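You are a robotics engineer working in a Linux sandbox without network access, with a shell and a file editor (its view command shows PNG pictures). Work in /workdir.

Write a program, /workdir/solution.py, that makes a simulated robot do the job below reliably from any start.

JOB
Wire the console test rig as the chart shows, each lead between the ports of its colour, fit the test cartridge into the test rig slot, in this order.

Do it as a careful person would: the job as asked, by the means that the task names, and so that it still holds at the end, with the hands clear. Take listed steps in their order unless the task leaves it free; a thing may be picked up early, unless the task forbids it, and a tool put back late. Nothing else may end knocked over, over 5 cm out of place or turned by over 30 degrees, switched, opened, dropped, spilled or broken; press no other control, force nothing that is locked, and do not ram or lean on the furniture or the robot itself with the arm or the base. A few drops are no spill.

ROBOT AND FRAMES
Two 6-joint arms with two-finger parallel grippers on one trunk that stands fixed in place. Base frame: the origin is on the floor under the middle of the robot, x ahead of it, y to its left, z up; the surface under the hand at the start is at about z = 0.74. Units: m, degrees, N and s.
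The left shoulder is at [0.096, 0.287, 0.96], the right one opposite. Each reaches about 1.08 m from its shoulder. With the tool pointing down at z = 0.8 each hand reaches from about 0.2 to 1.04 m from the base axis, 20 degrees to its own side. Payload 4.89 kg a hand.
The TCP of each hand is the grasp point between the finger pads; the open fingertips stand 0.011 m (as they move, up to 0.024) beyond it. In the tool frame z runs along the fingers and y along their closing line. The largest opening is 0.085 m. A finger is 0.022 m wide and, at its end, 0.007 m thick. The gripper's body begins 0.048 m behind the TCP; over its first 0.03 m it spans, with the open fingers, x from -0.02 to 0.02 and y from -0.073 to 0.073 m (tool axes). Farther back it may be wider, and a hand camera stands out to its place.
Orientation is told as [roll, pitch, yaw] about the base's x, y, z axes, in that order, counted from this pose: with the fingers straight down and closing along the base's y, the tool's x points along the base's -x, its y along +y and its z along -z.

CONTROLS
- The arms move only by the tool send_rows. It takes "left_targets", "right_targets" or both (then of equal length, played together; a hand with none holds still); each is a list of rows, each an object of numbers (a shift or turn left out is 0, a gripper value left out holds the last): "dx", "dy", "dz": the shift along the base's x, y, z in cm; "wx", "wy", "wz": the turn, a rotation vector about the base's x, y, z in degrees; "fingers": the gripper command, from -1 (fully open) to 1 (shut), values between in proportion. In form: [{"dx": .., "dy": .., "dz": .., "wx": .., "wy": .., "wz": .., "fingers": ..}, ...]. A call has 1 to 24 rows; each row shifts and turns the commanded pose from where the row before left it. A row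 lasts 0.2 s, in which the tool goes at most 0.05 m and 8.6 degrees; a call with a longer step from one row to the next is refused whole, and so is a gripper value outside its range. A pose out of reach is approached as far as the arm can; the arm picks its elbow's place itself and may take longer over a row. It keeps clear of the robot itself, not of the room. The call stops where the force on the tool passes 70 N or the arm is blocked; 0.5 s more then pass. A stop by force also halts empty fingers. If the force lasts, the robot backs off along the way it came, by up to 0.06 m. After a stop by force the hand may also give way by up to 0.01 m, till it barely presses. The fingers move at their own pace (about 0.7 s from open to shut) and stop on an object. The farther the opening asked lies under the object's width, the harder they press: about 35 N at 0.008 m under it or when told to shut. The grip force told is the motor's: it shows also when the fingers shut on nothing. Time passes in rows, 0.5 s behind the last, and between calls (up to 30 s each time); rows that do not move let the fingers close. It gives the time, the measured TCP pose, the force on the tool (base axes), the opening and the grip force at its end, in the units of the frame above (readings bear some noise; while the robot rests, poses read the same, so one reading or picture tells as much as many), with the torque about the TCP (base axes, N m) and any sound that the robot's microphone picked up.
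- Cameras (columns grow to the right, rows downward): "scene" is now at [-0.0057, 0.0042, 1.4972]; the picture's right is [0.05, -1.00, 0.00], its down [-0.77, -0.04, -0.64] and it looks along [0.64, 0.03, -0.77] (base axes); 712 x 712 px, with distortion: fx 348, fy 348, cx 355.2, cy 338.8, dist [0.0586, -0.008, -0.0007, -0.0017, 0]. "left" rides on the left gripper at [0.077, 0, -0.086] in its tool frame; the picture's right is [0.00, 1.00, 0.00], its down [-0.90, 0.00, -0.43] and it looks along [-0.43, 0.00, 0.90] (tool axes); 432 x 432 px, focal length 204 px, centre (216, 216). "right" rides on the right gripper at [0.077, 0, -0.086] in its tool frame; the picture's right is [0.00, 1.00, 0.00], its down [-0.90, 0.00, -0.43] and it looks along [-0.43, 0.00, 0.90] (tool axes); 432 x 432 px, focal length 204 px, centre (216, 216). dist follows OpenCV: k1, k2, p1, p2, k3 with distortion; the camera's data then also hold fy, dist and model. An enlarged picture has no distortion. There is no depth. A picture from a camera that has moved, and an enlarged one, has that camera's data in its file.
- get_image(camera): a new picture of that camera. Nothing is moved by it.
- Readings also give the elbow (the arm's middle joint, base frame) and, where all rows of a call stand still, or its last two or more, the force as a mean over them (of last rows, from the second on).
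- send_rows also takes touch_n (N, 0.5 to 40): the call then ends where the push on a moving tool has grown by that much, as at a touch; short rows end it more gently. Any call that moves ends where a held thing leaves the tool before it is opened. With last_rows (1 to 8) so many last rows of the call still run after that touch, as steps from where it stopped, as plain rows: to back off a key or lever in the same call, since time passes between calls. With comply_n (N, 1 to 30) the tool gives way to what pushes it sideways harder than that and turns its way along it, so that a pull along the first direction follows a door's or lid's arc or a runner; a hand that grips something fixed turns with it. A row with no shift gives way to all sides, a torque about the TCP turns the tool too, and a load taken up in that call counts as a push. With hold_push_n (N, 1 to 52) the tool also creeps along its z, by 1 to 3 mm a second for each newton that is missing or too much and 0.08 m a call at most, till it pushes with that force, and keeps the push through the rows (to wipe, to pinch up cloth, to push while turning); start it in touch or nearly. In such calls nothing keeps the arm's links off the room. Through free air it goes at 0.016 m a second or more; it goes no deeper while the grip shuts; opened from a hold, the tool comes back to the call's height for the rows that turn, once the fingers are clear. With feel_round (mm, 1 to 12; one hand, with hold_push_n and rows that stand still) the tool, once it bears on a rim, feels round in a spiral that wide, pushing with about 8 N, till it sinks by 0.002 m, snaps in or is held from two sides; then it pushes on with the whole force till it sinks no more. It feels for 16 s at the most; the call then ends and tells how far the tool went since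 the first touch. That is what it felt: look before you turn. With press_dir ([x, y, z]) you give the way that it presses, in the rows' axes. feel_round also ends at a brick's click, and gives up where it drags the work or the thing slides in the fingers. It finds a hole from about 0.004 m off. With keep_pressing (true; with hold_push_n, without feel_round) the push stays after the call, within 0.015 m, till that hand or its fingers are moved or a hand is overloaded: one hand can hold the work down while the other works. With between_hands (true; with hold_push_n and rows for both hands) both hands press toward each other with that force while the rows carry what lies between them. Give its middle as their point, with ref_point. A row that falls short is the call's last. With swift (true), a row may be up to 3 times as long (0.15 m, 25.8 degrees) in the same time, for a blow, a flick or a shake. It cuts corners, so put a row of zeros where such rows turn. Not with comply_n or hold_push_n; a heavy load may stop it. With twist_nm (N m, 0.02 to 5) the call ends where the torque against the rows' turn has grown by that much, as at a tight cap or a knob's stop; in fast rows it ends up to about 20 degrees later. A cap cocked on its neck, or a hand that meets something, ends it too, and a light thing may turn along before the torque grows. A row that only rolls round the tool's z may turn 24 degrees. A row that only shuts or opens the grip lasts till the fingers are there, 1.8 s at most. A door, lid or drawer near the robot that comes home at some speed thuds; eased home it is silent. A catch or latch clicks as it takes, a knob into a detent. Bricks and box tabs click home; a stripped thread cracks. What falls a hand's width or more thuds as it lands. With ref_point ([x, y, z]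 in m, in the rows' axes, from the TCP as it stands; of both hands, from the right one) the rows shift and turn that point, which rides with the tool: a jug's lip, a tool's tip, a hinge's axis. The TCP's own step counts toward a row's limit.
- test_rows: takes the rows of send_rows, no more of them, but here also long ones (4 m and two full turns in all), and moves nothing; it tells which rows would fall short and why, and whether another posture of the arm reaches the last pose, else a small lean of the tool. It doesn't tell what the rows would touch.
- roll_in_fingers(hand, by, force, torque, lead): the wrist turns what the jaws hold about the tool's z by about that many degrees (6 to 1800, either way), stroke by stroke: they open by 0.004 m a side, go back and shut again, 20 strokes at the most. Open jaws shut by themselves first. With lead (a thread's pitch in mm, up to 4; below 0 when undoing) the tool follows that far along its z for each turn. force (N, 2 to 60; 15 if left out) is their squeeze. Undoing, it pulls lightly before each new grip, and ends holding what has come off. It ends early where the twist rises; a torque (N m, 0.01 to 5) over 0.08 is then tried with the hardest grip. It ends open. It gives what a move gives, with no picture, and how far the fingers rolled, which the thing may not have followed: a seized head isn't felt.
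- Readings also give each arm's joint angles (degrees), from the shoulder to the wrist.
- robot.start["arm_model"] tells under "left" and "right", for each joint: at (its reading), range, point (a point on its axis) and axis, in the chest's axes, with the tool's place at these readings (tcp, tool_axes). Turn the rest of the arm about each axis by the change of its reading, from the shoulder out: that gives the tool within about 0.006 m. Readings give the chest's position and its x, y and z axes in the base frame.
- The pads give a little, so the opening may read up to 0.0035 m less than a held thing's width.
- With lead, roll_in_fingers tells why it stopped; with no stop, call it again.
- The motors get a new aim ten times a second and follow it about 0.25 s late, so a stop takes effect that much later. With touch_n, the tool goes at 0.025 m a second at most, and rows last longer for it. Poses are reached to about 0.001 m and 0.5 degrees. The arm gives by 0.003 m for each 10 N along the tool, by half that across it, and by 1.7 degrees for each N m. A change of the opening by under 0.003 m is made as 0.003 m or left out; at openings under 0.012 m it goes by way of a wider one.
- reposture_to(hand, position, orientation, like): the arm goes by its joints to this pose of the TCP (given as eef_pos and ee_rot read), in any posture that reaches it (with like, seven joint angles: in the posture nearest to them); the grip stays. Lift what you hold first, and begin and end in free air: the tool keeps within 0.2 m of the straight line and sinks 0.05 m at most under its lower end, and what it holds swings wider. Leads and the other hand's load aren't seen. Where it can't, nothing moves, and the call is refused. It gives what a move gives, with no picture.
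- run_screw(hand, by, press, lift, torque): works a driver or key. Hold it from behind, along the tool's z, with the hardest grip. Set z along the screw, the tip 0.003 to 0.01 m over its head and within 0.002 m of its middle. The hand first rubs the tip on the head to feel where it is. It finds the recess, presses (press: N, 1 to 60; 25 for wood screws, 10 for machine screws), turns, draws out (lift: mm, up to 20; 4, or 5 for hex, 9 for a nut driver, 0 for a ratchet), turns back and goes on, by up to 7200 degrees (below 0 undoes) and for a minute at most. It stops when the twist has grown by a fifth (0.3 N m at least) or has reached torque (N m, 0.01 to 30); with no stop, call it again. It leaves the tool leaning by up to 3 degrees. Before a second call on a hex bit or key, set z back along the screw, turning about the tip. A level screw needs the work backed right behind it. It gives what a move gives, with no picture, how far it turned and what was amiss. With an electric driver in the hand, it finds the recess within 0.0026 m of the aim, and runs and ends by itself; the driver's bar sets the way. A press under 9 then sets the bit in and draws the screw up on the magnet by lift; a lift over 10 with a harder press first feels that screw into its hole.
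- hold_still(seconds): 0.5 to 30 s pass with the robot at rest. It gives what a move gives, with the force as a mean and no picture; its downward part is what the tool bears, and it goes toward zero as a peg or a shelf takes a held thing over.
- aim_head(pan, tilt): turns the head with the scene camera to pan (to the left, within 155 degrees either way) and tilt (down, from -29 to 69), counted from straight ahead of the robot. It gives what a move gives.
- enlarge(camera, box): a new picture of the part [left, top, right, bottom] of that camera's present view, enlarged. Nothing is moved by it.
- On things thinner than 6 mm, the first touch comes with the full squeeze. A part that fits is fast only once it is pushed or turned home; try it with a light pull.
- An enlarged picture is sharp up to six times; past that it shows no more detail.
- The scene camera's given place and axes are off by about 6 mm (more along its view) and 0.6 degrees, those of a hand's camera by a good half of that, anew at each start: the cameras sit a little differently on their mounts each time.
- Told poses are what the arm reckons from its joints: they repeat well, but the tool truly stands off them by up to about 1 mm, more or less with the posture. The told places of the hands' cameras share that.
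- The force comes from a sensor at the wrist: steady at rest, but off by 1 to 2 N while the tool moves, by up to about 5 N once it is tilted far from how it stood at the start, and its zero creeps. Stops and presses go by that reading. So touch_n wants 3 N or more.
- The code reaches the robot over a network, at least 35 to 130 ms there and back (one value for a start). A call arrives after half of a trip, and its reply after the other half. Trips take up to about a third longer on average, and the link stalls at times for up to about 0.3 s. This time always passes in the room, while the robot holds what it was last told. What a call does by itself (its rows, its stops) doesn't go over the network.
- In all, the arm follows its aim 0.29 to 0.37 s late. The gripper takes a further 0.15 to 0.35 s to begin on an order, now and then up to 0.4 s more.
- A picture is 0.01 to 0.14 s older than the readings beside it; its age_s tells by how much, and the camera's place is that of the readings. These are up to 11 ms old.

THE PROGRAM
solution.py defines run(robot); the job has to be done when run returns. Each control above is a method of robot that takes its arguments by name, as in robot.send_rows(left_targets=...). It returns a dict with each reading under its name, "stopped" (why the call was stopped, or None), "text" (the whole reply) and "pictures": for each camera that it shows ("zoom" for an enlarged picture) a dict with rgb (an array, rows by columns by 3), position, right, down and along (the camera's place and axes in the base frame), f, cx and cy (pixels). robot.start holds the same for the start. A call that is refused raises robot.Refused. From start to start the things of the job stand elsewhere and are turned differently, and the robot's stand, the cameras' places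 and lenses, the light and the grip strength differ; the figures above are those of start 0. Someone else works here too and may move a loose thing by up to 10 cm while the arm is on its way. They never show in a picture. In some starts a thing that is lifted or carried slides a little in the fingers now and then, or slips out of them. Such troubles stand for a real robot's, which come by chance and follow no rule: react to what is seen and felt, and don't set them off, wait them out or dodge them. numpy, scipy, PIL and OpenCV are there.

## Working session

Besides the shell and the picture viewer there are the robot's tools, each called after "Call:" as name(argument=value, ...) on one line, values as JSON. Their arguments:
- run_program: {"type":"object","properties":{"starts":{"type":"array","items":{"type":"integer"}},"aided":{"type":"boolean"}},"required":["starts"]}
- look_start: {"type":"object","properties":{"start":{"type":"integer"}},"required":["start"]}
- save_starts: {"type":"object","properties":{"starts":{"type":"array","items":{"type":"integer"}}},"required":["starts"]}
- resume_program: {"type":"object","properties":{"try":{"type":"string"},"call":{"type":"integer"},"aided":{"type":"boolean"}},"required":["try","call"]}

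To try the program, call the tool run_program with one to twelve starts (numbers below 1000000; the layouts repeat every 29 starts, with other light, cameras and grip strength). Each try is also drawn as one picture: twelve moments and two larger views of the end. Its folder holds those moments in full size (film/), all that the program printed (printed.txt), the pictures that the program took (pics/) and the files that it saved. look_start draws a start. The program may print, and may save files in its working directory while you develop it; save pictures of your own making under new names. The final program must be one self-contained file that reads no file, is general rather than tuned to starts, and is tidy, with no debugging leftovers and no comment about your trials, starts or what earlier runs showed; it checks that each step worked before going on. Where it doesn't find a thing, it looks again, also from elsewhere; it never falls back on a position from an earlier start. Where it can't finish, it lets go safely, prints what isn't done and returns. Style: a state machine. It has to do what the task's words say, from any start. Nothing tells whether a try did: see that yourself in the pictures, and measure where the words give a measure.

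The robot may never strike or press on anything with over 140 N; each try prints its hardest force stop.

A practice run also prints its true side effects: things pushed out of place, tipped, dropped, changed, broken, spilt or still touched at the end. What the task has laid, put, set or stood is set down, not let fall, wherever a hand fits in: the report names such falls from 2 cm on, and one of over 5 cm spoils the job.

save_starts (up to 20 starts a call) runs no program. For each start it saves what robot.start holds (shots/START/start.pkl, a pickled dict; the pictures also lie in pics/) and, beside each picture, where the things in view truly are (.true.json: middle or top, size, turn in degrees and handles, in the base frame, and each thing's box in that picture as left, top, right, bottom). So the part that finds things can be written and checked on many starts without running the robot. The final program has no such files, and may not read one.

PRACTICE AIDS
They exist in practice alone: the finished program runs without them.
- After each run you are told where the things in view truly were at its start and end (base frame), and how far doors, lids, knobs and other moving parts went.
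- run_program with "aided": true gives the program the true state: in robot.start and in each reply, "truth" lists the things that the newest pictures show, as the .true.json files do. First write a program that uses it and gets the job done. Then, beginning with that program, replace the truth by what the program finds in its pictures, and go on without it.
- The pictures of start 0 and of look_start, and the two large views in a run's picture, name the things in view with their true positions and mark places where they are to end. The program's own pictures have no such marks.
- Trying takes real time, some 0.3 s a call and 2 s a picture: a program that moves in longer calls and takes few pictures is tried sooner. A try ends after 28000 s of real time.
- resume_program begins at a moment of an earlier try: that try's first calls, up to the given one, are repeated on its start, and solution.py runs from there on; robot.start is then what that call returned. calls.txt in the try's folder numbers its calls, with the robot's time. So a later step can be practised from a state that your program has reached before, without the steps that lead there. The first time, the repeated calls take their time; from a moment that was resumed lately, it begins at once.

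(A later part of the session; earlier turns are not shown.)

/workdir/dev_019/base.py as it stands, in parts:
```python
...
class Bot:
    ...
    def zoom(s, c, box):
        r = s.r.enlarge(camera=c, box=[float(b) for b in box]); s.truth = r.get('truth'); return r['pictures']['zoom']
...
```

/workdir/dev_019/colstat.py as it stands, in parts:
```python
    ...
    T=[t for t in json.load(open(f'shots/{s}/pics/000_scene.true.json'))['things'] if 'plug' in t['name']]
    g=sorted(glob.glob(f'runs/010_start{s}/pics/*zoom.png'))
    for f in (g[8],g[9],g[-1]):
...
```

```bash
cd /workdir && python3 -c "
for l in (0,9,14,24,16,23,28,1,2,3,4,5): print(l, 29*7+l)
"
```

```text
0 203
9 212
14 217
24 227
16 219
23 226
28 231
1 204
2 205
3 206
4 207
5 208
```

Call:
run_program(starts=[203,212,217,227,219,226,231,204,205,206,207,208])

```text
start 203: the program ran to its end; ended at 694 s after 380 calls; force stops 0; side effects: none; picture: runs/021_start203/film.png
truly, at the start (base frame, m): patch lead middle [0.655, 0.533, 0.743]; power plug middle [0.749, 0.554, 0.746], turned -90.0 degrees; power plug middle [0.749, 0.512, 0.746], turned -90.0 degrees; patch lead middle [0.656, 0.601, 0.743]; phono plug middle [0.748, 0.622, 0.746], turned -90.0 degrees; phono plug middle [0.748, 0.58, 0.746], turned -90.0 degrees; patch lead middle [0.795, 0.581, 0.746]; phono plug middle [0.848, 0.573, 0.746], turned -125.0 degrees; phono plug middle [0.824, 0.539, 0.746], turned -125.0 degrees; patch lead middle [0.583, -0.475, 0.743]; phono plug middle [0.659, -0.417, 0.746], turned -65.0 degrees; phono plug middle [0.677, -0.455, 0.746], turned -65.0 degrees; patch lead middle [0.756, -0.552, 0.743]; monitor plug middle [0.84, -0.502, 0.746], turned -72.0 degrees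; monitor plug middle [0.854, -0.542, 0.746], turned -72.0 degrees; test cartridge middle [0.818, 0.417, 0.785], turned -1.0 degrees
truly, at the end (base frame, m): patch lead middle [0.685, 0.278, 0.762]; power plug middle [0.774, 0.323, 0.784], turned -91.0 degrees; power plug middle [0.773, 0.231, 0.784], turned -91.0 degrees; patch lead middle [0.69, -0.001, 0.785]; phono plug middle [0.768, -0.092, 0.783], turned -91.0 degrees; phono plug middle [0.771, 0.081, 0.784], turned 94.0 degrees; patch lead middle [0.722, 0.102, 0.787]; phono plug middle [0.77, -0.001, 0.784], turned -94.0 degrees; phono plug middle [0.772, 0.17, 0.784], turned 91.0 degrees; patch lead middle [0.692, 0.043, 0.793]; phono plug middle [0.769, -0.047, 0.784], turned -92.0 degrees; phono plug middle [0.771, 0.125, 0.784], turned 91.0 degrees; patch lead middle [0.68, -0.196, 0.779]; monitor plug middle [0.769, -0.259, 0.784], turned -91.0 degrees; monitor plug middle [0.771, -0.146, 0.784], turned 90.0 degrees; test cartridge middle [0.84, 0.155, 0.847], turned -91.0 degrees
Done: the rig is wired and the cartridge is fitted.

start 212: the program ran to its end; ended at 606 s after 349 calls; force stops 0; side effects: none; picture: runs/021_start212/film.png
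truly, at the start (base frame, m): patch lead middle [0.518, 0.452, 0.745]; power plug middle [0.608, 0.483, 0.746], turned -86.0 degrees; power plug middle [0.611, 0.441, 0.746], turned -86.0 degrees; patch lead middle [0.444, 0.469, 0.743]; phono plug middle [0.539, 0.475, 0.746], turned -99.0 degrees; phono plug middle [0.533, 0.434, 0.746], turned -99.0 degrees; patch lead middle [0.791, 0.382, 0.743]; phono plug middle [0.873, 0.411, 0.746], turned -69.0 degrees; phono plug middle [0.888, 0.372, 0.746], turned -69.0 degrees; patch lead middle [0.527, -0.549, 0.743]; phono plug middle [0.622, -0.538, 0.746], turned -96.0 degrees; phono plug middle [0.617, -0.58, 0.746], turned -97.0 degrees; patch lead middle [0.587, -0.578, 0.744]; monitor plug middle [0.685, -0.586, 0.746], turned -108.0 degrees; monitor plug middle [0.672, -0.626, 0.746], turned -107.0 degrees; test cartridge middle [0.663, 0.334, 0.785], turned -6.0 degrees
truly, at the end (base frame, m): patch lead middle [0.519, 0.209, 0.763]; power plug middle [0.611, 0.244, 0.784], turned -96.0 degrees; power plug middle [0.601, 0.153, 0.784], turned -96.0 degrees; patch lead middle [0.498, -0.074, 0.764]; phono plug middle [0.585, 0.003, 0.784], turned -95.0 degrees; phono plug middle [0.567, -0.168, 0.784], turned -97.0 degrees; patch lead middle [0.519, 0.013, 0.775]; phono plug middle [0.576, -0.078, 0.784], turned -97.0 degrees; phono plug middle [0.594, 0.093, 0.784], turned -94.0 degrees; patch lead middle [0.501, -0.028, 0.777]; phono plug middle [0.571, -0.123, 0.784], turned -96.0 degrees; phono plug middle [0.59, 0.048, 0.784], turned 85.0 degrees; patch lead middle [0.491, -0.255, 0.774]; monitor plug middle [0.552, -0.335, 0.784], turned -96.0 degrees; monitor plug middle [0.563, -0.222, 0.784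], turned -96.0 degrees; test cartridge middle [0.661, 0.071, 0.847], turned -96.0 degrees
Done: the rig is wired and the cartridge is fitted.

start 217: the program ran to its end; ended at 517 s after 281 calls; force stops 0; side effects: none; picture: runs/021_start217/film.png
truly, at the start (base frame, m): patch lead middle [0.52, 0.381, 0.743]; power plug middle [0.598, 0.435, 0.746], turned -68.0 degrees; power plug middle [0.614, 0.396, 0.746], turned -68.0 degrees; patch lead middle [0.494, 0.511, 0.743]; phono plug middle [0.588, 0.526, 0.746], turned -94.0 degrees; phono plug middle [0.585, 0.484, 0.746], turned -94.0 degrees; patch lead middle [0.756, 0.505, 0.743]; phono plug middle [0.85, 0.491, 0.746], turned -111.0 degrees; phono plug middle [0.836, 0.452, 0.746], turned -111.0 degrees; patch lead middle [0.542, -0.585, 0.743]; phono plug middle [0.628, -0.542, 0.746], turned -76.0 degrees; phono plug middle [0.638, -0.583, 0.746], turned -76.0 degrees; patch lead middle [0.64, -0.541, 0.743]; monitor plug middle [0.727, -0.586, 0.746], turned -105.0 degrees; test cartridge middle [0.619, 0.318, 0.785], turned 2.0 degrees; test rig slot middle [0.651, 0.056, 0.823], turned -88.0 degrees
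truly, at the end (base frame, m): patch lead middle [0.531, 0.198, 0.766]; power plug middle [0.581, 0.13, 0.783], turned -89.0 degrees; power plug middle [0.578, 0.221, 0.784], turned -88.0 degrees; patch lead middle [0.52, -0.108, 0.773]; phono plug middle [0.589, -0.193, 0.784], turned -91.0 degrees; phono plug middle [0.585, -0.021, 0.784], turned -86.0 degrees; patch lead middle [0.505, -0.02, 0.767]; phono plug middle [0.582, 0.069, 0.784], turned -88.0 degrees; phono plug middle [0.587, -0.103, 0.784], turned -90.0 degrees; patch lead middle [0.506, -0.064, 0.762]; phono plug middle [0.583, 0.024, 0.783], turned -87.0 degrees; phono plug middle [0.588, -0.148, 0.783], turned -90.0 degrees; patch lead middle [0.504, -0.312, 0.779]; monitor plug middle [0.596, -0.36, 0.784], turned 91.0 degrees; monitor plug middle [0.593, -0.247, 0.784], turned -88.0 degrees; test cartridge middle [0.652, 0.056, 0.847], turned -89.0 degrees
Done: the rig is wired and the cartridge is fitted.

start 227: the program ran to its end; ended at 481 s after 282 calls; force stops 0; side effects: none; picture: runs/021_start227/film.png
truly, at the start (base frame, m): patch lead middle [0.513, 0.382, 0.743]; power plug middle [0.607, 0.402, 0.746], turned -91.0 degrees; power plug middle [0.606, 0.36, 0.746], turned -91.0 degrees; patch lead middle [0.506, 0.451, 0.743]; phono plug middle [0.598, 0.472, 0.746], turned -90.0 degrees; phono plug middle [0.598, 0.43, 0.746], turned -90.0 degrees; patch lead middle [0.775, 0.352, 0.743]; phono plug middle [0.868, 0.363, 0.746], turned -92.0 degrees; phono plug middle [0.866, 0.321, 0.746], turned -92.0 degrees; patch lead middle [0.506, -0.58, 0.748]; phono plug middle [0.597, -0.576, 0.746], turned -95.0 degrees; phono plug middle [0.594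, -0.618, 0.746], turned -95.0 degrees; patch lead middle [0.434, -0.586, 0.743]; monitor plug middle [0.529, -0.565, 0.746], turned -89.0 degrees; monitor plug middle [0.53, -0.607, 0.746], turned -89.0 degrees; test cartridge middle [0.663, 0.296, 0.785], turned -2.0 degrees
truly, at the end (base frame, m): patch lead middle [0.526, 0.16, 0.762]; power plug middle [0.616, 0.203, 0.784], turned -92.0 degrees; power plug middle [0.613, 0.111, 0.783], turned -92.0 degrees; patch lead middle [0.539, -0.123, 0.771]; phono plug middle [0.602, -0.212, 0.784], turned -93.0 degrees; phono plug middle [0.608, -0.04, 0.784], turned -90.0 degrees; patch lead middle [0.529, -0.032, 0.764]; phono plug middle [0.611, 0.05, 0.784], turned -91.0 degrees; phono plug middle [0.605, -0.122, 0.784], turned -93.0 degrees; patch lead middle [0.574, -0.067, 0.767]; phono plug middle [0.603, -0.167, 0.784], turned -92.0 degrees; phono plug middle [0.609, 0.006, 0.784], turned -93.0 degrees; patch lead middle [0.511, -0.32, 0.763]; monitor plug middle [0.602, -0.266, 0.784], turned -92.0 degrees; monitor plug middle [0.598, -0.379, 0.784], turned -92.0 degrees; test cartridge middle [0.679, 0.033, 0.847], turned -92.0 degrees
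Done: the rig is wired and the cartridge is fitted.

start 219: the program ran to its end; ended at 512 s after 282 calls; force stops 0; side effects: none; picture: runs/021_start219/film.png
truly, at the start (base frame, m): patch lead middle [0.63, 0.471, 0.743]; power plug middle [0.721, 0.5, 0.746], turned -85.0 degrees; power plug middle [0.725, 0.458, 0.746], turned -85.0 degrees; patch lead middle [0.606, 0.551, 0.743]; phono plug middle [0.698, 0.572, 0.746], turned -90.0 degrees; phono plug middle [0.698, 0.53, 0.746], turned -90.0 degrees; patch lead middle [0.912, 0.33, 0.743]; phono plug middle [0.986, 0.39, 0.746], turned -64.0 degrees; phono plug middle [1.004, 0.352, 0.746], turned -64.0 degrees; patch lead middle [0.612, -0.544, 0.743]; phono plug middle [0.707, -0.534, 0.746], turned -96.0 degrees; phono plug middle [0.702, -0.576, 0.746], turned -96.0 degrees; patch lead middle [0.689, -0.592, 0.744]; monitor plug middle [0.778, -0.562, 0.746], turned -76.0 degrees; monitor plug middle [0.788, -0.603, 0.746], turned -76.0 degrees; test cartridge middle [0.746, 0.391, 0.785], turned -1.0 degrees
truly, at the end (base frame, m): patch lead middle [0.612, 0.258, 0.774]; power plug middle [0.701, 0.205, 0.783], turned -91.0 degrees; power plug middle [0.702, 0.297, 0.784], turned 89.0 degrees; patch lead middle [0.62, -0.031, 0.762]; phono plug middle [0.699, 0.054, 0.784], turned -89.0 degrees; phono plug middle [0.697, -0.118, 0.784], turned -92.0 degrees; patch lead middle [0.665, 0.058, 0.784]; phono plug middle [0.698, -0.028, 0.784], turned -91.0 degrees; phono plug middle [0.7, 0.145, 0.784], turned -92.0 degrees; patch lead middle [0.618, 0.014, 0.764]; phono plug middle [0.699, 0.099, 0.783], turned -89.0 degrees; phono plug middle [0.697,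 -0.073, 0.784], turned -92.0 degrees; patch lead middle [0.608, -0.224, 0.781]; monitor plug middle [0.698, -0.285, 0.784], turned -91.0 degrees; monitor plug middle [0.699, -0.172, 0.784], turned -105.0 degrees; test cartridge middle [0.768, 0.129, 0.847], turned -91.0 degrees
Done: the rig is wired and the cartridge is fitted.

start 226: the program ran to its end; ended at 521 s after 282 calls; force stops 0; side effects: none; picture: runs/021_start226/film.png
truly, at the start (base frame, m): patch lead middle [0.629, 0.539, 0.743]; power plug middle [0.724, 0.552, 0.746], turned -95.0 degrees; power plug middle [0.72, 0.51, 0.746], turned -95.0 degrees; patch lead middle [0.644, 0.597, 0.743]; phono plug middle [0.735, 0.625, 0.746], turned -86.0 degrees; phono plug middle [0.738, 0.583, 0.746], turned -86.0 degrees; patch lead middle [0.987, 0.521, 0.743]; phono plug middle [1.079, 0.497, 0.746], turned -117.0 degrees; phono plug middle [1.059, 0.459, 0.746], turned -117.0 degrees; patch lead middle [0.582, -0.49, 0.743]; phono plug middle [0.657, -0.431, 0.746], turned -64.0 degrees; phono plug middle [0.675, -0.468, 0.746], turned -64.0 degrees; patch lead middle [0.664, -0.543, 0.743]; monitor plug middle [0.759, -0.519, 0.746], turned -88.0 degrees; monitor plug middle [0.76, -0.561, 0.746], turned -88.0 degrees; test cartridge middle [0.783, 0.414, 0.785], turned 3.0 degrees
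truly, at the end (base frame, m): patch lead middle [0.658, 0.267, 0.762]; power plug middle [0.744, 0.317, 0.783], turned -87.0 degrees; power plug middle [0.748, 0.225, 0.783], turned -88.0 degrees; patch lead middle [0.681, -0.015, 0.764]; phono plug middle [0.755, 0.075, 0.784], turned -86.0 degrees; phono plug middle [0.764, -0.097, 0.784], turned -88.0 degrees; patch lead middle [0.675, 0.07, 0.771]; phono plug middle [0.751, 0.165, 0.784], turned -86.0 degrees; phono plug middle [0.759, -0.008, 0.784], turned -87.0 degrees; patch lead middle [0.68, 0.038, 0.774]; phono plug middle [0.761, -0.052, 0.784], turned -89.0 degrees; phono plug middle [0.753, 0.12, 0.784], turned 94.0 degrees; patch lead middle [0.731, -0.196, 0.763]; monitor plug middle [0.774, -0.264, 0.784], turned -87.0 degrees; monitor plug middle [0.769, -0.151, 0.784], turned -88.0 degrees; test cartridge middle [0.821, 0.153, 0.847], turned -87.0 degrees
Done: the rig is wired and the cartridge is fitted.

start 231: the program ran to its end; ended at 513 s after 287 calls; force stops 0; side effects: none; picture: runs/021_start231/film.png
truly, at the start (base frame, m): patch lead middle [0.55, 0.624, 0.741]; power plug middle [0.64, 0.592, 0.746], turned -118.0 degrees; power plug middle [0.619, 0.557, 0.746], turned -122.0 degrees; patch lead middle [0.642, 0.65, 0.743]; phono plug middle [0.734, 0.675, 0.746], turned -88.0 degrees; phono plug middle [0.736, 0.633, 0.746], turned -88.0 degrees; patch lead middle [0.963, 0.57, 0.743]; phono plug middle [1.053, 0.602, 0.746], turned -84.0 degrees; phono plug middle [1.058, 0.56, 0.746], turned -83.0 degrees; patch lead middle [0.58, -0.422, 0.743]; phono plug middle [0.662, -0.373, 0.746], turned -72.0 degrees; phono plug middle [0.675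, -0.413, 0.746], turned -72.0 degrees; patch lead middle [0.766, -0.444, 0.743]; monitor plug middle [0.858, -0.412, 0.746], turned -83.0 degrees; monitor plug middle [0.863, -0.454, 0.746], turned -83.0 degrees; test cartridge middle [0.792, 0.497, 0.785], turned -1.0 degrees
truly, at the end (base frame, m): patch lead middle [0.656, 0.362, 0.777]; power plug middle [0.747, 0.311, 0.783], turned -91.0 degrees; power plug middle [0.748, 0.403, 0.784], turned 106.0 degrees; patch lead middle [0.666, 0.075, 0.764]; phono plug middle [0.745, 0.16, 0.784], turned -90.0 degrees; phono plug middle [0.743, -0.012, 0.784], turned -91.0 degrees; patch lead middle [0.664, 0.159, 0.772]; phono plug middle [0.746, 0.25, 0.784], turned -90.0 degrees; phono plug middle [0.744, 0.078, 0.784], turned -91.0 degrees; patch lead middle [0.667, 0.128, 0.774]; phono plug middle [0.744, 0.033, 0.784], turned -92.0 degrees; phono plug middle [0.745, 0.206, 0.783], turned 93.0 degrees; patch lead middle [0.704, -0.107, 0.761]; monitor plug middle [0.744, -0.179, 0.784], turned -91.0 degrees; monitor plug middle [0.745, -0.066, 0.784], turned -91.0 degrees; test cartridge middle [0.814, 0.235, 0.847], turned -91.0 degrees
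Done: the rig is wired and the cartridge is fitted.

start 204: the program ran to its end; ended at 485 s after 280 calls; force stops 0; side effects: none; picture: runs/021_start204/film.png
truly, at the start (base frame, m): patch lead middle [0.447, 0.495, 0.743]; power plug middle [0.543, 0.497, 0.746], turned -101.0 degrees; power plug middle [0.535, 0.456, 0.746], turned -101.0 degrees; patch lead middle [0.506, 0.551, 0.743]; phono plug middle [0.598, 0.572, 0.746], turned -90.0 degrees; phono plug middle [0.598, 0.53, 0.746], turned -90.0 degrees; patch lead middle [0.759, 0.477, 0.743]; phono plug middle [0.821, 0.549, 0.746], turned -54.0 degrees; phono plug middle [0.846, 0.516, 0.746], turned -54.0 degrees; patch lead middle [0.557, -0.486, 0.743]; phono plug middle [0.651, -0.506, 0.746], turned -114.0 degrees; phono plug middle [0.634, -0.544, 0.746], turned -114.0 degrees; patch lead middle [0.436, -0.583, 0.743]; monitor plug middle [0.53, -0.557, 0.746], turned -86.0 degrees; monitor plug middle [0.533, -0.599, 0.746], turned -86.0 degrees; test cartridge middle [0.627, 0.387, 0.785], turned -2.0 degrees
truly, at the end (base frame, m): patch lead middle [0.491, 0.249, 0.762]; power plug middle [0.581, 0.293, 0.783], turned -92.0 degrees; power plug middle [0.578, 0.201, 0.783], turned -92.0 degrees; patch lead middle [0.493, -0.034, 0.762]; phono plug middle [0.574, 0.051, 0.784], turned -91.0 degrees; phono plug middle [0.569, -0.122, 0.784], turned -93.0 degrees; patch lead middle [0.494, 0.056, 0.765]; phono plug middle [0.576, 0.141, 0.784], turned -91.0 degrees; phono plug middle [0.571, -0.032, 0.784], turned -93.0 degrees; patch lead middle [0.529, 0.014, 0.775]; phono plug middle [0.57, -0.077, 0.784], turned -92.0 degrees; phono plug middle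 [0.575, 0.096, 0.784], turned -93.0 degrees; patch lead middle [0.528, -0.216, 0.763]; monitor plug middle [0.566, -0.289, 0.784], turned -92.0 degrees; monitor plug middle [0.57, -0.176, 0.784], turned -92.0 degrees; test cartridge middle [0.645, 0.124, 0.847], turned -92.0 degrees
Done: the rig is wired and the cartridge is fitted.

start 205: the program ran to its end; ended at 510 s after 286 calls; force stops 0; side effects: none; picture: runs/021_start205/film.png
truly, at the start (base frame, m): patch lead middle [0.597, 0.512, 0.743]; power plug middle [0.688, 0.541, 0.746], turned -85.0 degrees; power plug middle [0.692, 0.499, 0.746], turned -85.0 degrees; patch lead middle [0.606, 0.604, 0.743]; phono plug middle [0.698, 0.628, 0.746], turned -88.0 degrees; phono plug middle [0.7, 0.586, 0.746], turned -88.0 degrees; patch lead middle [0.896, 0.516, 0.743]; phono plug middle [0.991, 0.516, 0.746], turned -103.0 degrees; phono plug middle [0.982, 0.475, 0.746], turned -103.0 degrees; patch lead middle [0.551, -0.465, 0.743]; phono plug middle [0.644, -0.442, 0.746], turned -88.0 degrees; phono plug middle [0.645, -0.483, 0.746], turned -88.0 degrees; patch lead middle [0.713, -0.468, 0.743]; monitor plug middle [0.807, -0.444, 0.746], turned -118.0 degrees; monitor plug middle [0.787, -0.481, 0.746], turned -118.0 degrees; test cartridge middle [0.733, 0.428, 0.785], turned 0.0 degrees
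truly, at the end (base frame, m): patch lead middle [0.598, 0.292, 0.775]; power plug middle [0.689, 0.241, 0.784], turned -90.0 degrees; power plug middle [0.689, 0.333, 0.784], turned 103.0 degrees; patch lead middle [0.61, 0.005, 0.764]; phono plug middle [0.688, 0.091, 0.784], turned -90.0 degrees; phono plug middle [0.688, -0.082, 0.784], turned -91.0 degrees; patch lead middle [0.619, 0.095, 0.773]; phono plug middle [0.688, 0.008, 0.784], turned -91.0 degrees; phono plug middle [0.689, 0.181, 0.784], turned -89.0 degrees; patch lead middle [0.607, 0.051, 0.779]; phono plug middle [0.688, -0.037, 0.783], turned -91.0 degrees; phono plug middle [0.688, 0.136, 0.783], turned 97.0 degrees; patch lead middle [0.606, -0.212, 0.764]; monitor plug middle [0.69, -0.136, 0.784], turned -90.0 degrees; monitor plug middle [0.69, -0.249, 0.784], turned -91.0 degrees; test cartridge middle [0.758, 0.166, 0.847], turned -90.0 degrees
Done: the rig is wired and the cartridge is fitted.

start 206: the program ran to its end; ended at 495 s after 282 calls; force stops 0; side effects: none; picture: runs/021_start206/film.png
truly, at the start (base frame, m): patch lead middle [0.438, 0.438, 0.743]; power plug middle [0.534, 0.436, 0.746], turned -104.0 degrees; power plug middle [0.524, 0.395, 0.746], turned -104.0 degrees; patch lead middle [0.497, 0.507, 0.743]; phono plug middle [0.59, 0.526, 0.746], turned -92.0 degrees; phono plug middle [0.589, 0.484, 0.746], turned -92.0 degrees; patch lead middle [0.742, 0.358, 0.746]; phono plug middle [0.793, 0.338, 0.746], turned -79.0 degrees; phono plug middle [0.8, 0.297, 0.746], turned -79.0 degrees; patch lead middle [0.485, -0.556, 0.743]; phono plug middle [0.575, -0.524, 0.746], turned -83.0 degrees; phono plug middle [0.58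, -0.566, 0.746], turned -83.0 degrees; patch lead middle [0.628, -0.609, 0.743]; monitor plug middle [0.704, -0.548, 0.746], turned -64.0 degrees; monitor plug middle [0.723, -0.586, 0.746], turned -64.0 degrees; test cartridge middle [0.641, 0.339, 0.785], turned 1.0 degrees
truly, at the end (base frame, m): patch lead middle [0.513, 0.195, 0.762]; power plug middle [0.6, 0.243, 0.783], turned -89.0 degrees; power plug middle [0.602, 0.152, 0.784], turned -89.0 degrees; patch lead middle [0.529, -0.087, 0.763]; phono plug middle [0.605, 0.001, 0.784], turned -87.0 degrees; phono plug middle [0.609, -0.171, 0.784], turned -90.0 degrees; patch lead middle [0.528, 0.012, 0.773]; phono plug middle [0.603, 0.091, 0.784], turned -87.0 degrees; phono plug middle [0.607, -0.081, 0.784], turned -89.0 degrees; patch lead middle [0.527, -0.038, 0.772]; phono plug middle [0.608, -0.126, 0.784], turned -89.0 degrees; phono plug middle [0.605, 0.046, 0.784], turned 92.0 degrees; patch lead middle [0.524, -0.278, 0.779]; monitor plug middle [0.616, -0.338, 0.784], turned -89.0 degrees; monitor plug middle [0.613, -0.225, 0.784], turned 92.0 degrees; test cartridge middle [0.673, 0.078, 0.847], turned -89.0 degrees
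Done: the rig is wired and the cartridge is fitted.

start 207: the program ran to its end; ended at 514 s after 285 calls; force stops 0; side effects: none; picture: runs/021_start207/film.png
truly, at the start (base frame, m): patch lead middle [0.668, 0.413, 0.743]; power plug middle [0.761, 0.421, 0.746], turned -99.0 degrees; power plug middle [0.761, 0.394, 0.746], turned -90.0 degrees; patch lead middle [0.663, 0.501, 0.743]; phono plug middle [0.755, 0.523, 0.746], turned -90.0 degrees; phono plug middle [0.756, 0.481, 0.746], turned -90.0 degrees; patch lead middle [0.77, 0.467, 0.743]; phono plug middle [0.863, 0.489, 0.746], turned -89.0 degrees; phono plug middle [0.863, 0.447, 0.746], turned -89.0 degrees; patch lead middle [0.597, -0.584, 0.743]; phono plug middle [0.674, -0.528, 0.746], turned -67.0 degrees; phono plug middle [0.691, -0.567, 0.746], turned -67.0 degrees; patch lead middle [0.725, -0.596, 0.743]; monitor plug middle [0.826, -0.592, 0.746], turned -114.0 degrees; monitor plug middle [0.809, -0.63, 0.746], turned -114.0 degrees; test cartridge middle [0.778, 0.315, 0.785], turned 2.0 degrees
truly, at the end (base frame, m): patch lead middle [0.652, 0.176, 0.77]; power plug middle [0.742, 0.127, 0.783], turned -88.0 degrees; power plug middle [0.739, 0.218, 0.784], turned 92.0 degrees; patch lead middle [0.694, -0.114, 0.772]; phono plug middle [0.748, -0.024, 0.784], turned -86.0 degrees; phono plug middle [0.755, -0.196, 0.784], turned 92.0 degrees; patch lead middle [0.668, -0.024, 0.769]; phono plug middle [0.745, 0.066, 0.784], turned -87.0 degrees; phono plug middle [0.751, -0.106, 0.784], turned -89.0 degrees; patch lead middle [0.7, -0.06, 0.766]; phono plug middle [0.753, -0.151, 0.784], turned -89.0 degrees; phono plug middle [0.746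, 0.022, 0.784], turned -88.0 degrees; patch lead middle [0.672, -0.303, 0.789]; monitor plug middle [0.764, -0.363, 0.784], turned -88.0 degrees; monitor plug middle [0.76, -0.25, 0.784], turned 94.0 degrees; test cartridge middle [0.814, 0.054, 0.847], turned -88.0 degrees
Done: the rig is wired and the cartridge is fitted.

start 208: the program ran to its end; ended at 500 s after 280 calls; force stops 0; side effects: none; picture: runs/021_start208/film.png
truly, at the start (base frame, m): patch lead middle [0.498, 0.421, 0.743]; power plug middle [0.566, 0.489, 0.746], turned -58.0 degrees; power plug middle [0.588, 0.453, 0.746], turned -58.0 degrees; patch lead middle [0.456, 0.551, 0.743]; phono plug middle [0.548, 0.572, 0.746], turned -90.0 degrees; phono plug middle [0.548, 0.53, 0.746], turned -90.0 degrees; patch lead middle [0.671, 0.418, 0.743]; phono plug middle [0.753, 0.437, 0.746], turned -71.0 degrees; phono plug middle [0.767, 0.398, 0.746], turned -71.0 degrees; patch lead middle [0.402, -0.518, 0.743]; phono plug middle [0.491, -0.484, 0.746], turned -82.0 degrees; phono plug middle [0.498, -0.529, 0.747], turned -83.0 degrees; patch lead middle [0.54, -0.535, 0.743]; monitor plug middle [0.636, -0.519, 0.746], turned -92.0 degrees; monitor plug middle [0.634, -0.561, 0.746], turned -92.0 degrees; test cartridge middle [0.587, 0.363, 0.785], turned 0.0 degrees
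truly, at the end (base frame, m): patch lead middle [0.455, 0.222, 0.762]; power plug middle [0.543, 0.268, 0.784], turned -90.0 degrees; power plug middle [0.543, 0.176, 0.784], turned -90.0 degrees; patch lead middle [0.465, -0.06, 0.762]; phono plug middle [0.542, 0.026, 0.784], turned -90.0 degrees; phono plug middle [0.542, -0.147, 0.784], turned -91.0 degrees; patch lead middle [0.465, 0.036, 0.765]; phono plug middle [0.543, 0.116, 0.784], turned -89.0 degrees; phono plug middle [0.542, -0.057, 0.784], turned -91.0 degrees; patch lead middle [0.501, -0.015, 0.775]; phono plug middle [0.542, -0.102, 0.784], turned -90.0 degrees; phono plug middle [0.542, 0.071, 0.784], turned -92.0 degrees; patch lead middle [0.454, -0.252, 0.776]; monitor plug middle [0.544, -0.314, 0.784], turned -90.0 degrees; monitor plug middle [0.544, -0.201, 0.784], turned 90.0 degrees; test cartridge middle [0.611, 0.101, 0.847], turned -90.0 degrees
Done: the rig is wired and the cartridge is fitted.
```

View /workdir/runs/021_start203/film.png

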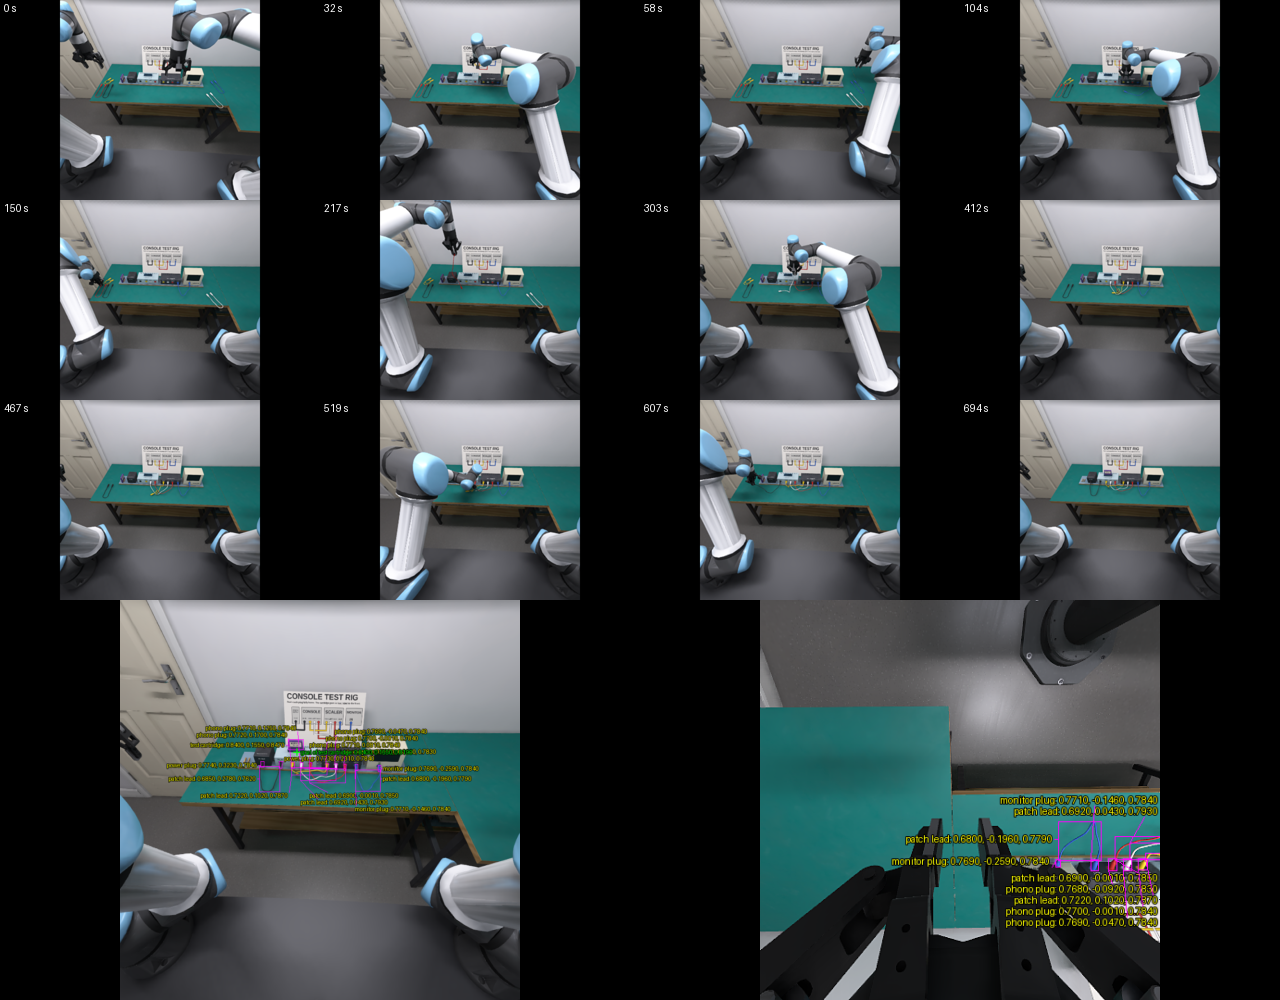

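```bash
cd /workdir && cp solution.py solution_021.py && for d in runs/021_start*; do echo "== $d"; cat $d/printed.txt; done; ls runs/021_start203 runs/021_start203/film
```

```text
== runs/021_start203
Done: the rig is wired and the cartridge is fitted.
== runs/021_start204
Done: the rig is wired and the cartridge is fitted.
== runs/021_start205
Done: the rig is wired and the cartridge is fitted.
== runs/021_start206
Done: the rig is wired and the cartridge is fitted.
== runs/021_start207
Done: the rig is wired and the cartridge is fitted.
== runs/021_start208
Done: the rig is wired and the cartridge is fitted.
== runs/021_start212
Done: the rig is wired and the cartridge is fitted.
== runs/021_start217
Done: the rig is wired and the cartridge is fitted.
== runs/021_start219
Done: the rig is wired and the cartridge is fitted.
== runs/021_start226
Done: the rig is wired and the cartridge is fitted.
== runs/021_start227
Done: the rig is wired and the cartridge is fitted.
== runs/021_start231
Done: the rig is wired and the cartridge is fitted.
runs/021_start203:
calls.txt
film
film.png
pics
printed.txt
solution.py

runs/021_start203/film:
00_0s.png
01_32s.png
02_58s.png
03_104s.png
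04_150s.png
05_217s.png
06_303s.png
07_412s.png
08_467s.png
09_519s.png
10_607s.png
11_694s.png
```

```bash
cd /workdir && ls runs/021_start203/pics | grep png | tail -8; tail -8 runs/021_start203/calls.txt | cut -c1-200
```

```text
395_zoom.png
399_zoom.png
402_zoom.png
404_zoom.png
406_zoom.png
408_zoom.png
410_zoom.png
425_zoom.png
373 680.0 s send_rows
374 681.4 s send_rows
375 683.5 s send_rows
376 684.9 s send_rows
377 686.7 s send_rows
378 690.1 s send_rows
379 690.2 s enlarge
380 694.0 s send_rows
```

```bash
cd /workdir && cat > dev/ends.py <<'E'
import sys,glob,cv2,numpy as np
run=sys.argv[1]
ims=[]
for d in sorted(glob.glob(f'runs/{run}_start*')):
    f=sorted(glob.glob(d+'/film/*.png'))[-1]
    im=cv2.imread(f)
    z=sorted(glob.glob(d+'/pics/*zoom.png'))
    print(d,im.shape,z[-1],cv2.imread(z[-1]).shape)
    a=cv2.resize(cv2.imread(z[-1]),(400,400))
    cv2.putText(a,d.split('start')[1],(5,20),0,.7,(0,0,255),2)
    ims.append(a)
while len(ims)%4: ims.append(np.zeros_like(ims[0]))
cv2.imwrite('tmp/a.png',np.vstack([np.hstack(ims[i:i+4]) for i in range(0,len(ims),4)]))
E
python3 dev/ends.py 021
```

```text
runs/021_start203 (400, 640, 3) runs/021_start203/pics/425_zoom.png (432, 432, 3)
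runs/021_start204 (400, 640, 3) runs/021_start204/pics/320_zoom.png (432, 432, 3)
runs/021_start205 (400, 640, 3) runs/021_start205/pics/328_zoom.png (432, 432, 3)
runs/021_start206 (400, 640, 3) runs/021_start206/pics/322_zoom.png (432, 432, 3)
runs/021_start207 (400, 640, 3) runs/021_start207/pics/327_zoom.png (432, 432, 3)
runs/021_start208 (400, 640, 3) runs/021_start208/pics/321_zoom.png (432, 432, 3)
runs/021_start212 (400, 640, 3) runs/021_start212/pics/392_zoom.png (432, 432, 3)
runs/021_start217 (400, 640, 3) runs/021_start217/pics/323_zoom.png (432, 432, 3)
runs/021_start219 (400, 640, 3) runs/021_start219/pics/322_zoom.png (432, 432, 3)
runs/021_start226 (400, 640, 3) runs/021_start226/pics/323_zoom.png (432, 432, 3)
runs/021_start227 (400, 640, 3) runs/021_start227/pics/323_zoom.png (432, 432, 3)
runs/021_start231 (400, 640, 3) runs/021_start231/pics/328_zoom.png (432, 432, 3)
```

View /workdir/tmp/a.png

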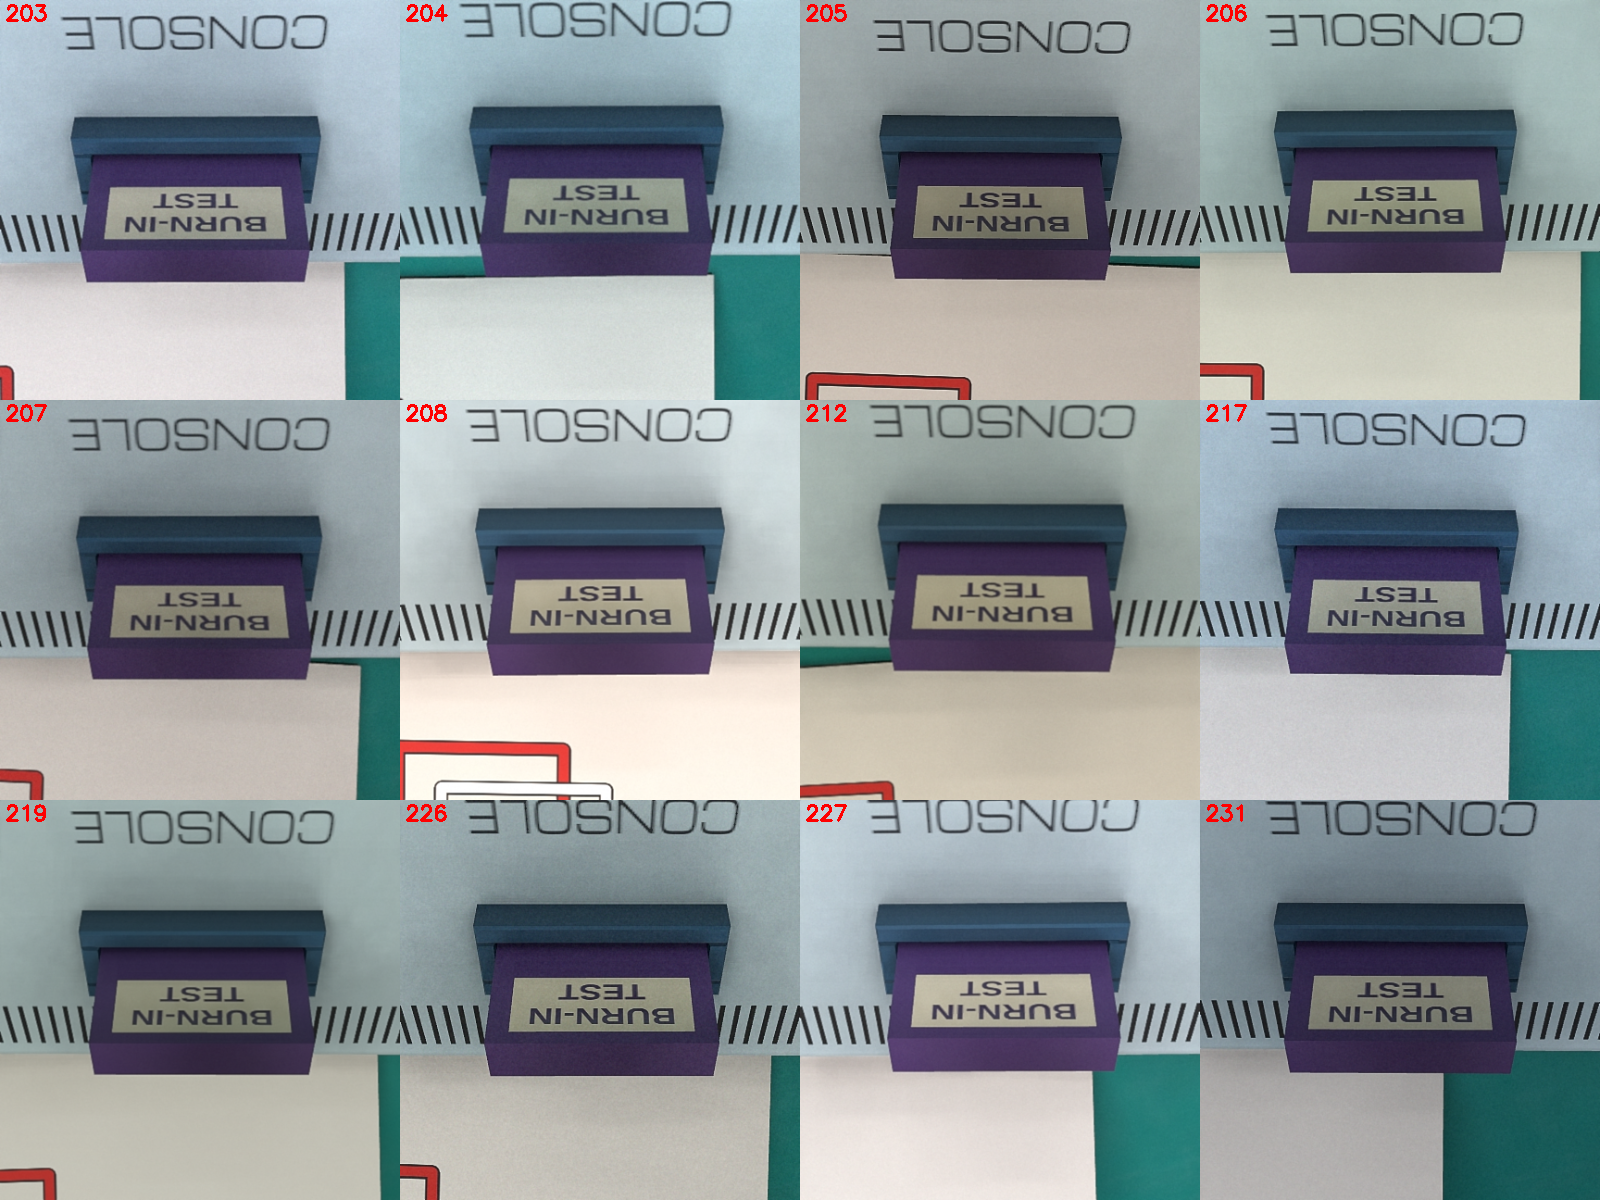

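```bash
cd /workdir && grep -n "def check_wiring" -A32 solution.py | head -60; for s in 203 212; do grep -n enlarge runs/021_start$s/calls.txt | tail -14 | tr '\n' ' '; echo; done
```

```text
1431:    def check_wiring(self):
1432-        """Look down on the plugs, and put in anew any that stands out farther than its neighbours."""
1433-        for middle in sorted((0.25, 0.10, -0.07, -0.23), key=lambda y: -y * self.hand.side):
1434-            place = port_at(middle) - 0.03 * X
1435-            self.use(self.hand_for(Pose(port_at(middle) + 0.18 * Z)))
1436-            self.hand.travel(self.hand.viewpoint(place, 0.26))
1437-            view = self.hand.look(place, 140)
1438-            plugs = [(lead, y, gap_at_port(y, lead.colour, view))
1439-                     for lead in self.leads for y in lead.seated if abs(y - middle) < 0.07]
1440-            least = np.clip(min(gap for _, _, gap in plugs), 0.0, 0.005)
1441-            for lead, y, gap in plugs:
1442-                if gap > least + 0.004 and self.redone.count(y) < 2:
1443-                    self.lead, self.port, lead.place = lead, y, point(LANE_X, y, LYING_Z)
1444-                    self.redone.append(y)
1445-                    return self.unplug
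1446-        return self.find_cartridge
1447-
1448-    # ---- the cartridge
1449-
1450-    def sight_slot(self):
1451-        """Measure the rig's place anew by the slot, seen from above. False if that was not found."""
1452-        hand = self.hand
1453-        for distance in (0.22, 0.28):
1454-            hand.travel(hand.viewpoint(SLOT, distance))
1455-            frame = find_slot(hand.look(SLOT, 130))
1456-            if frame:
1457-                hand.set_frame(hand.frame.then(frame))
1458-                return True
1459-        return False
1460-
1461-    def cartridge_places(self):
1462-        """Places at which to look for the cartridge, the likeliest first."""
1463-        yield self.cartridge_place
327:327 595.3 s enlarge 329:329 599.4 s enlarge 336:336 609.5 s enlarge 338:338 612.7 s enlarge 347:347 627.8 s enlarge 349:349 629.5 s enlarge 351:351 631.4 s enlarge 354:354 639.5 s enlarge 357:357 647.0 s enlarge 359:359 650.0 s enlarge 361:361 652.1 s enlarge 363:363 655.7 s enlarge 365:365 659.7 s enlarge 379:379 690.2 s enlarge 
298:298 518.4 s enlarge 300:300 522.5 s enlarge 307:307 535.2 s enlarge 309:309 538.2 s enlarge 318:318 553.3 s enlarge 320:320 554.9 s enlarge 322:322 556.6 s enlarge 324:324 558.2 s enlarge 326:326 561.7 s enlarge 328:328 563.9 s enlarge 330:330 564.9 s enlarge 332:332 569.2 s enlarge 334:334 573.1 s enlarge 348:348 602.5 s enlarge 
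```

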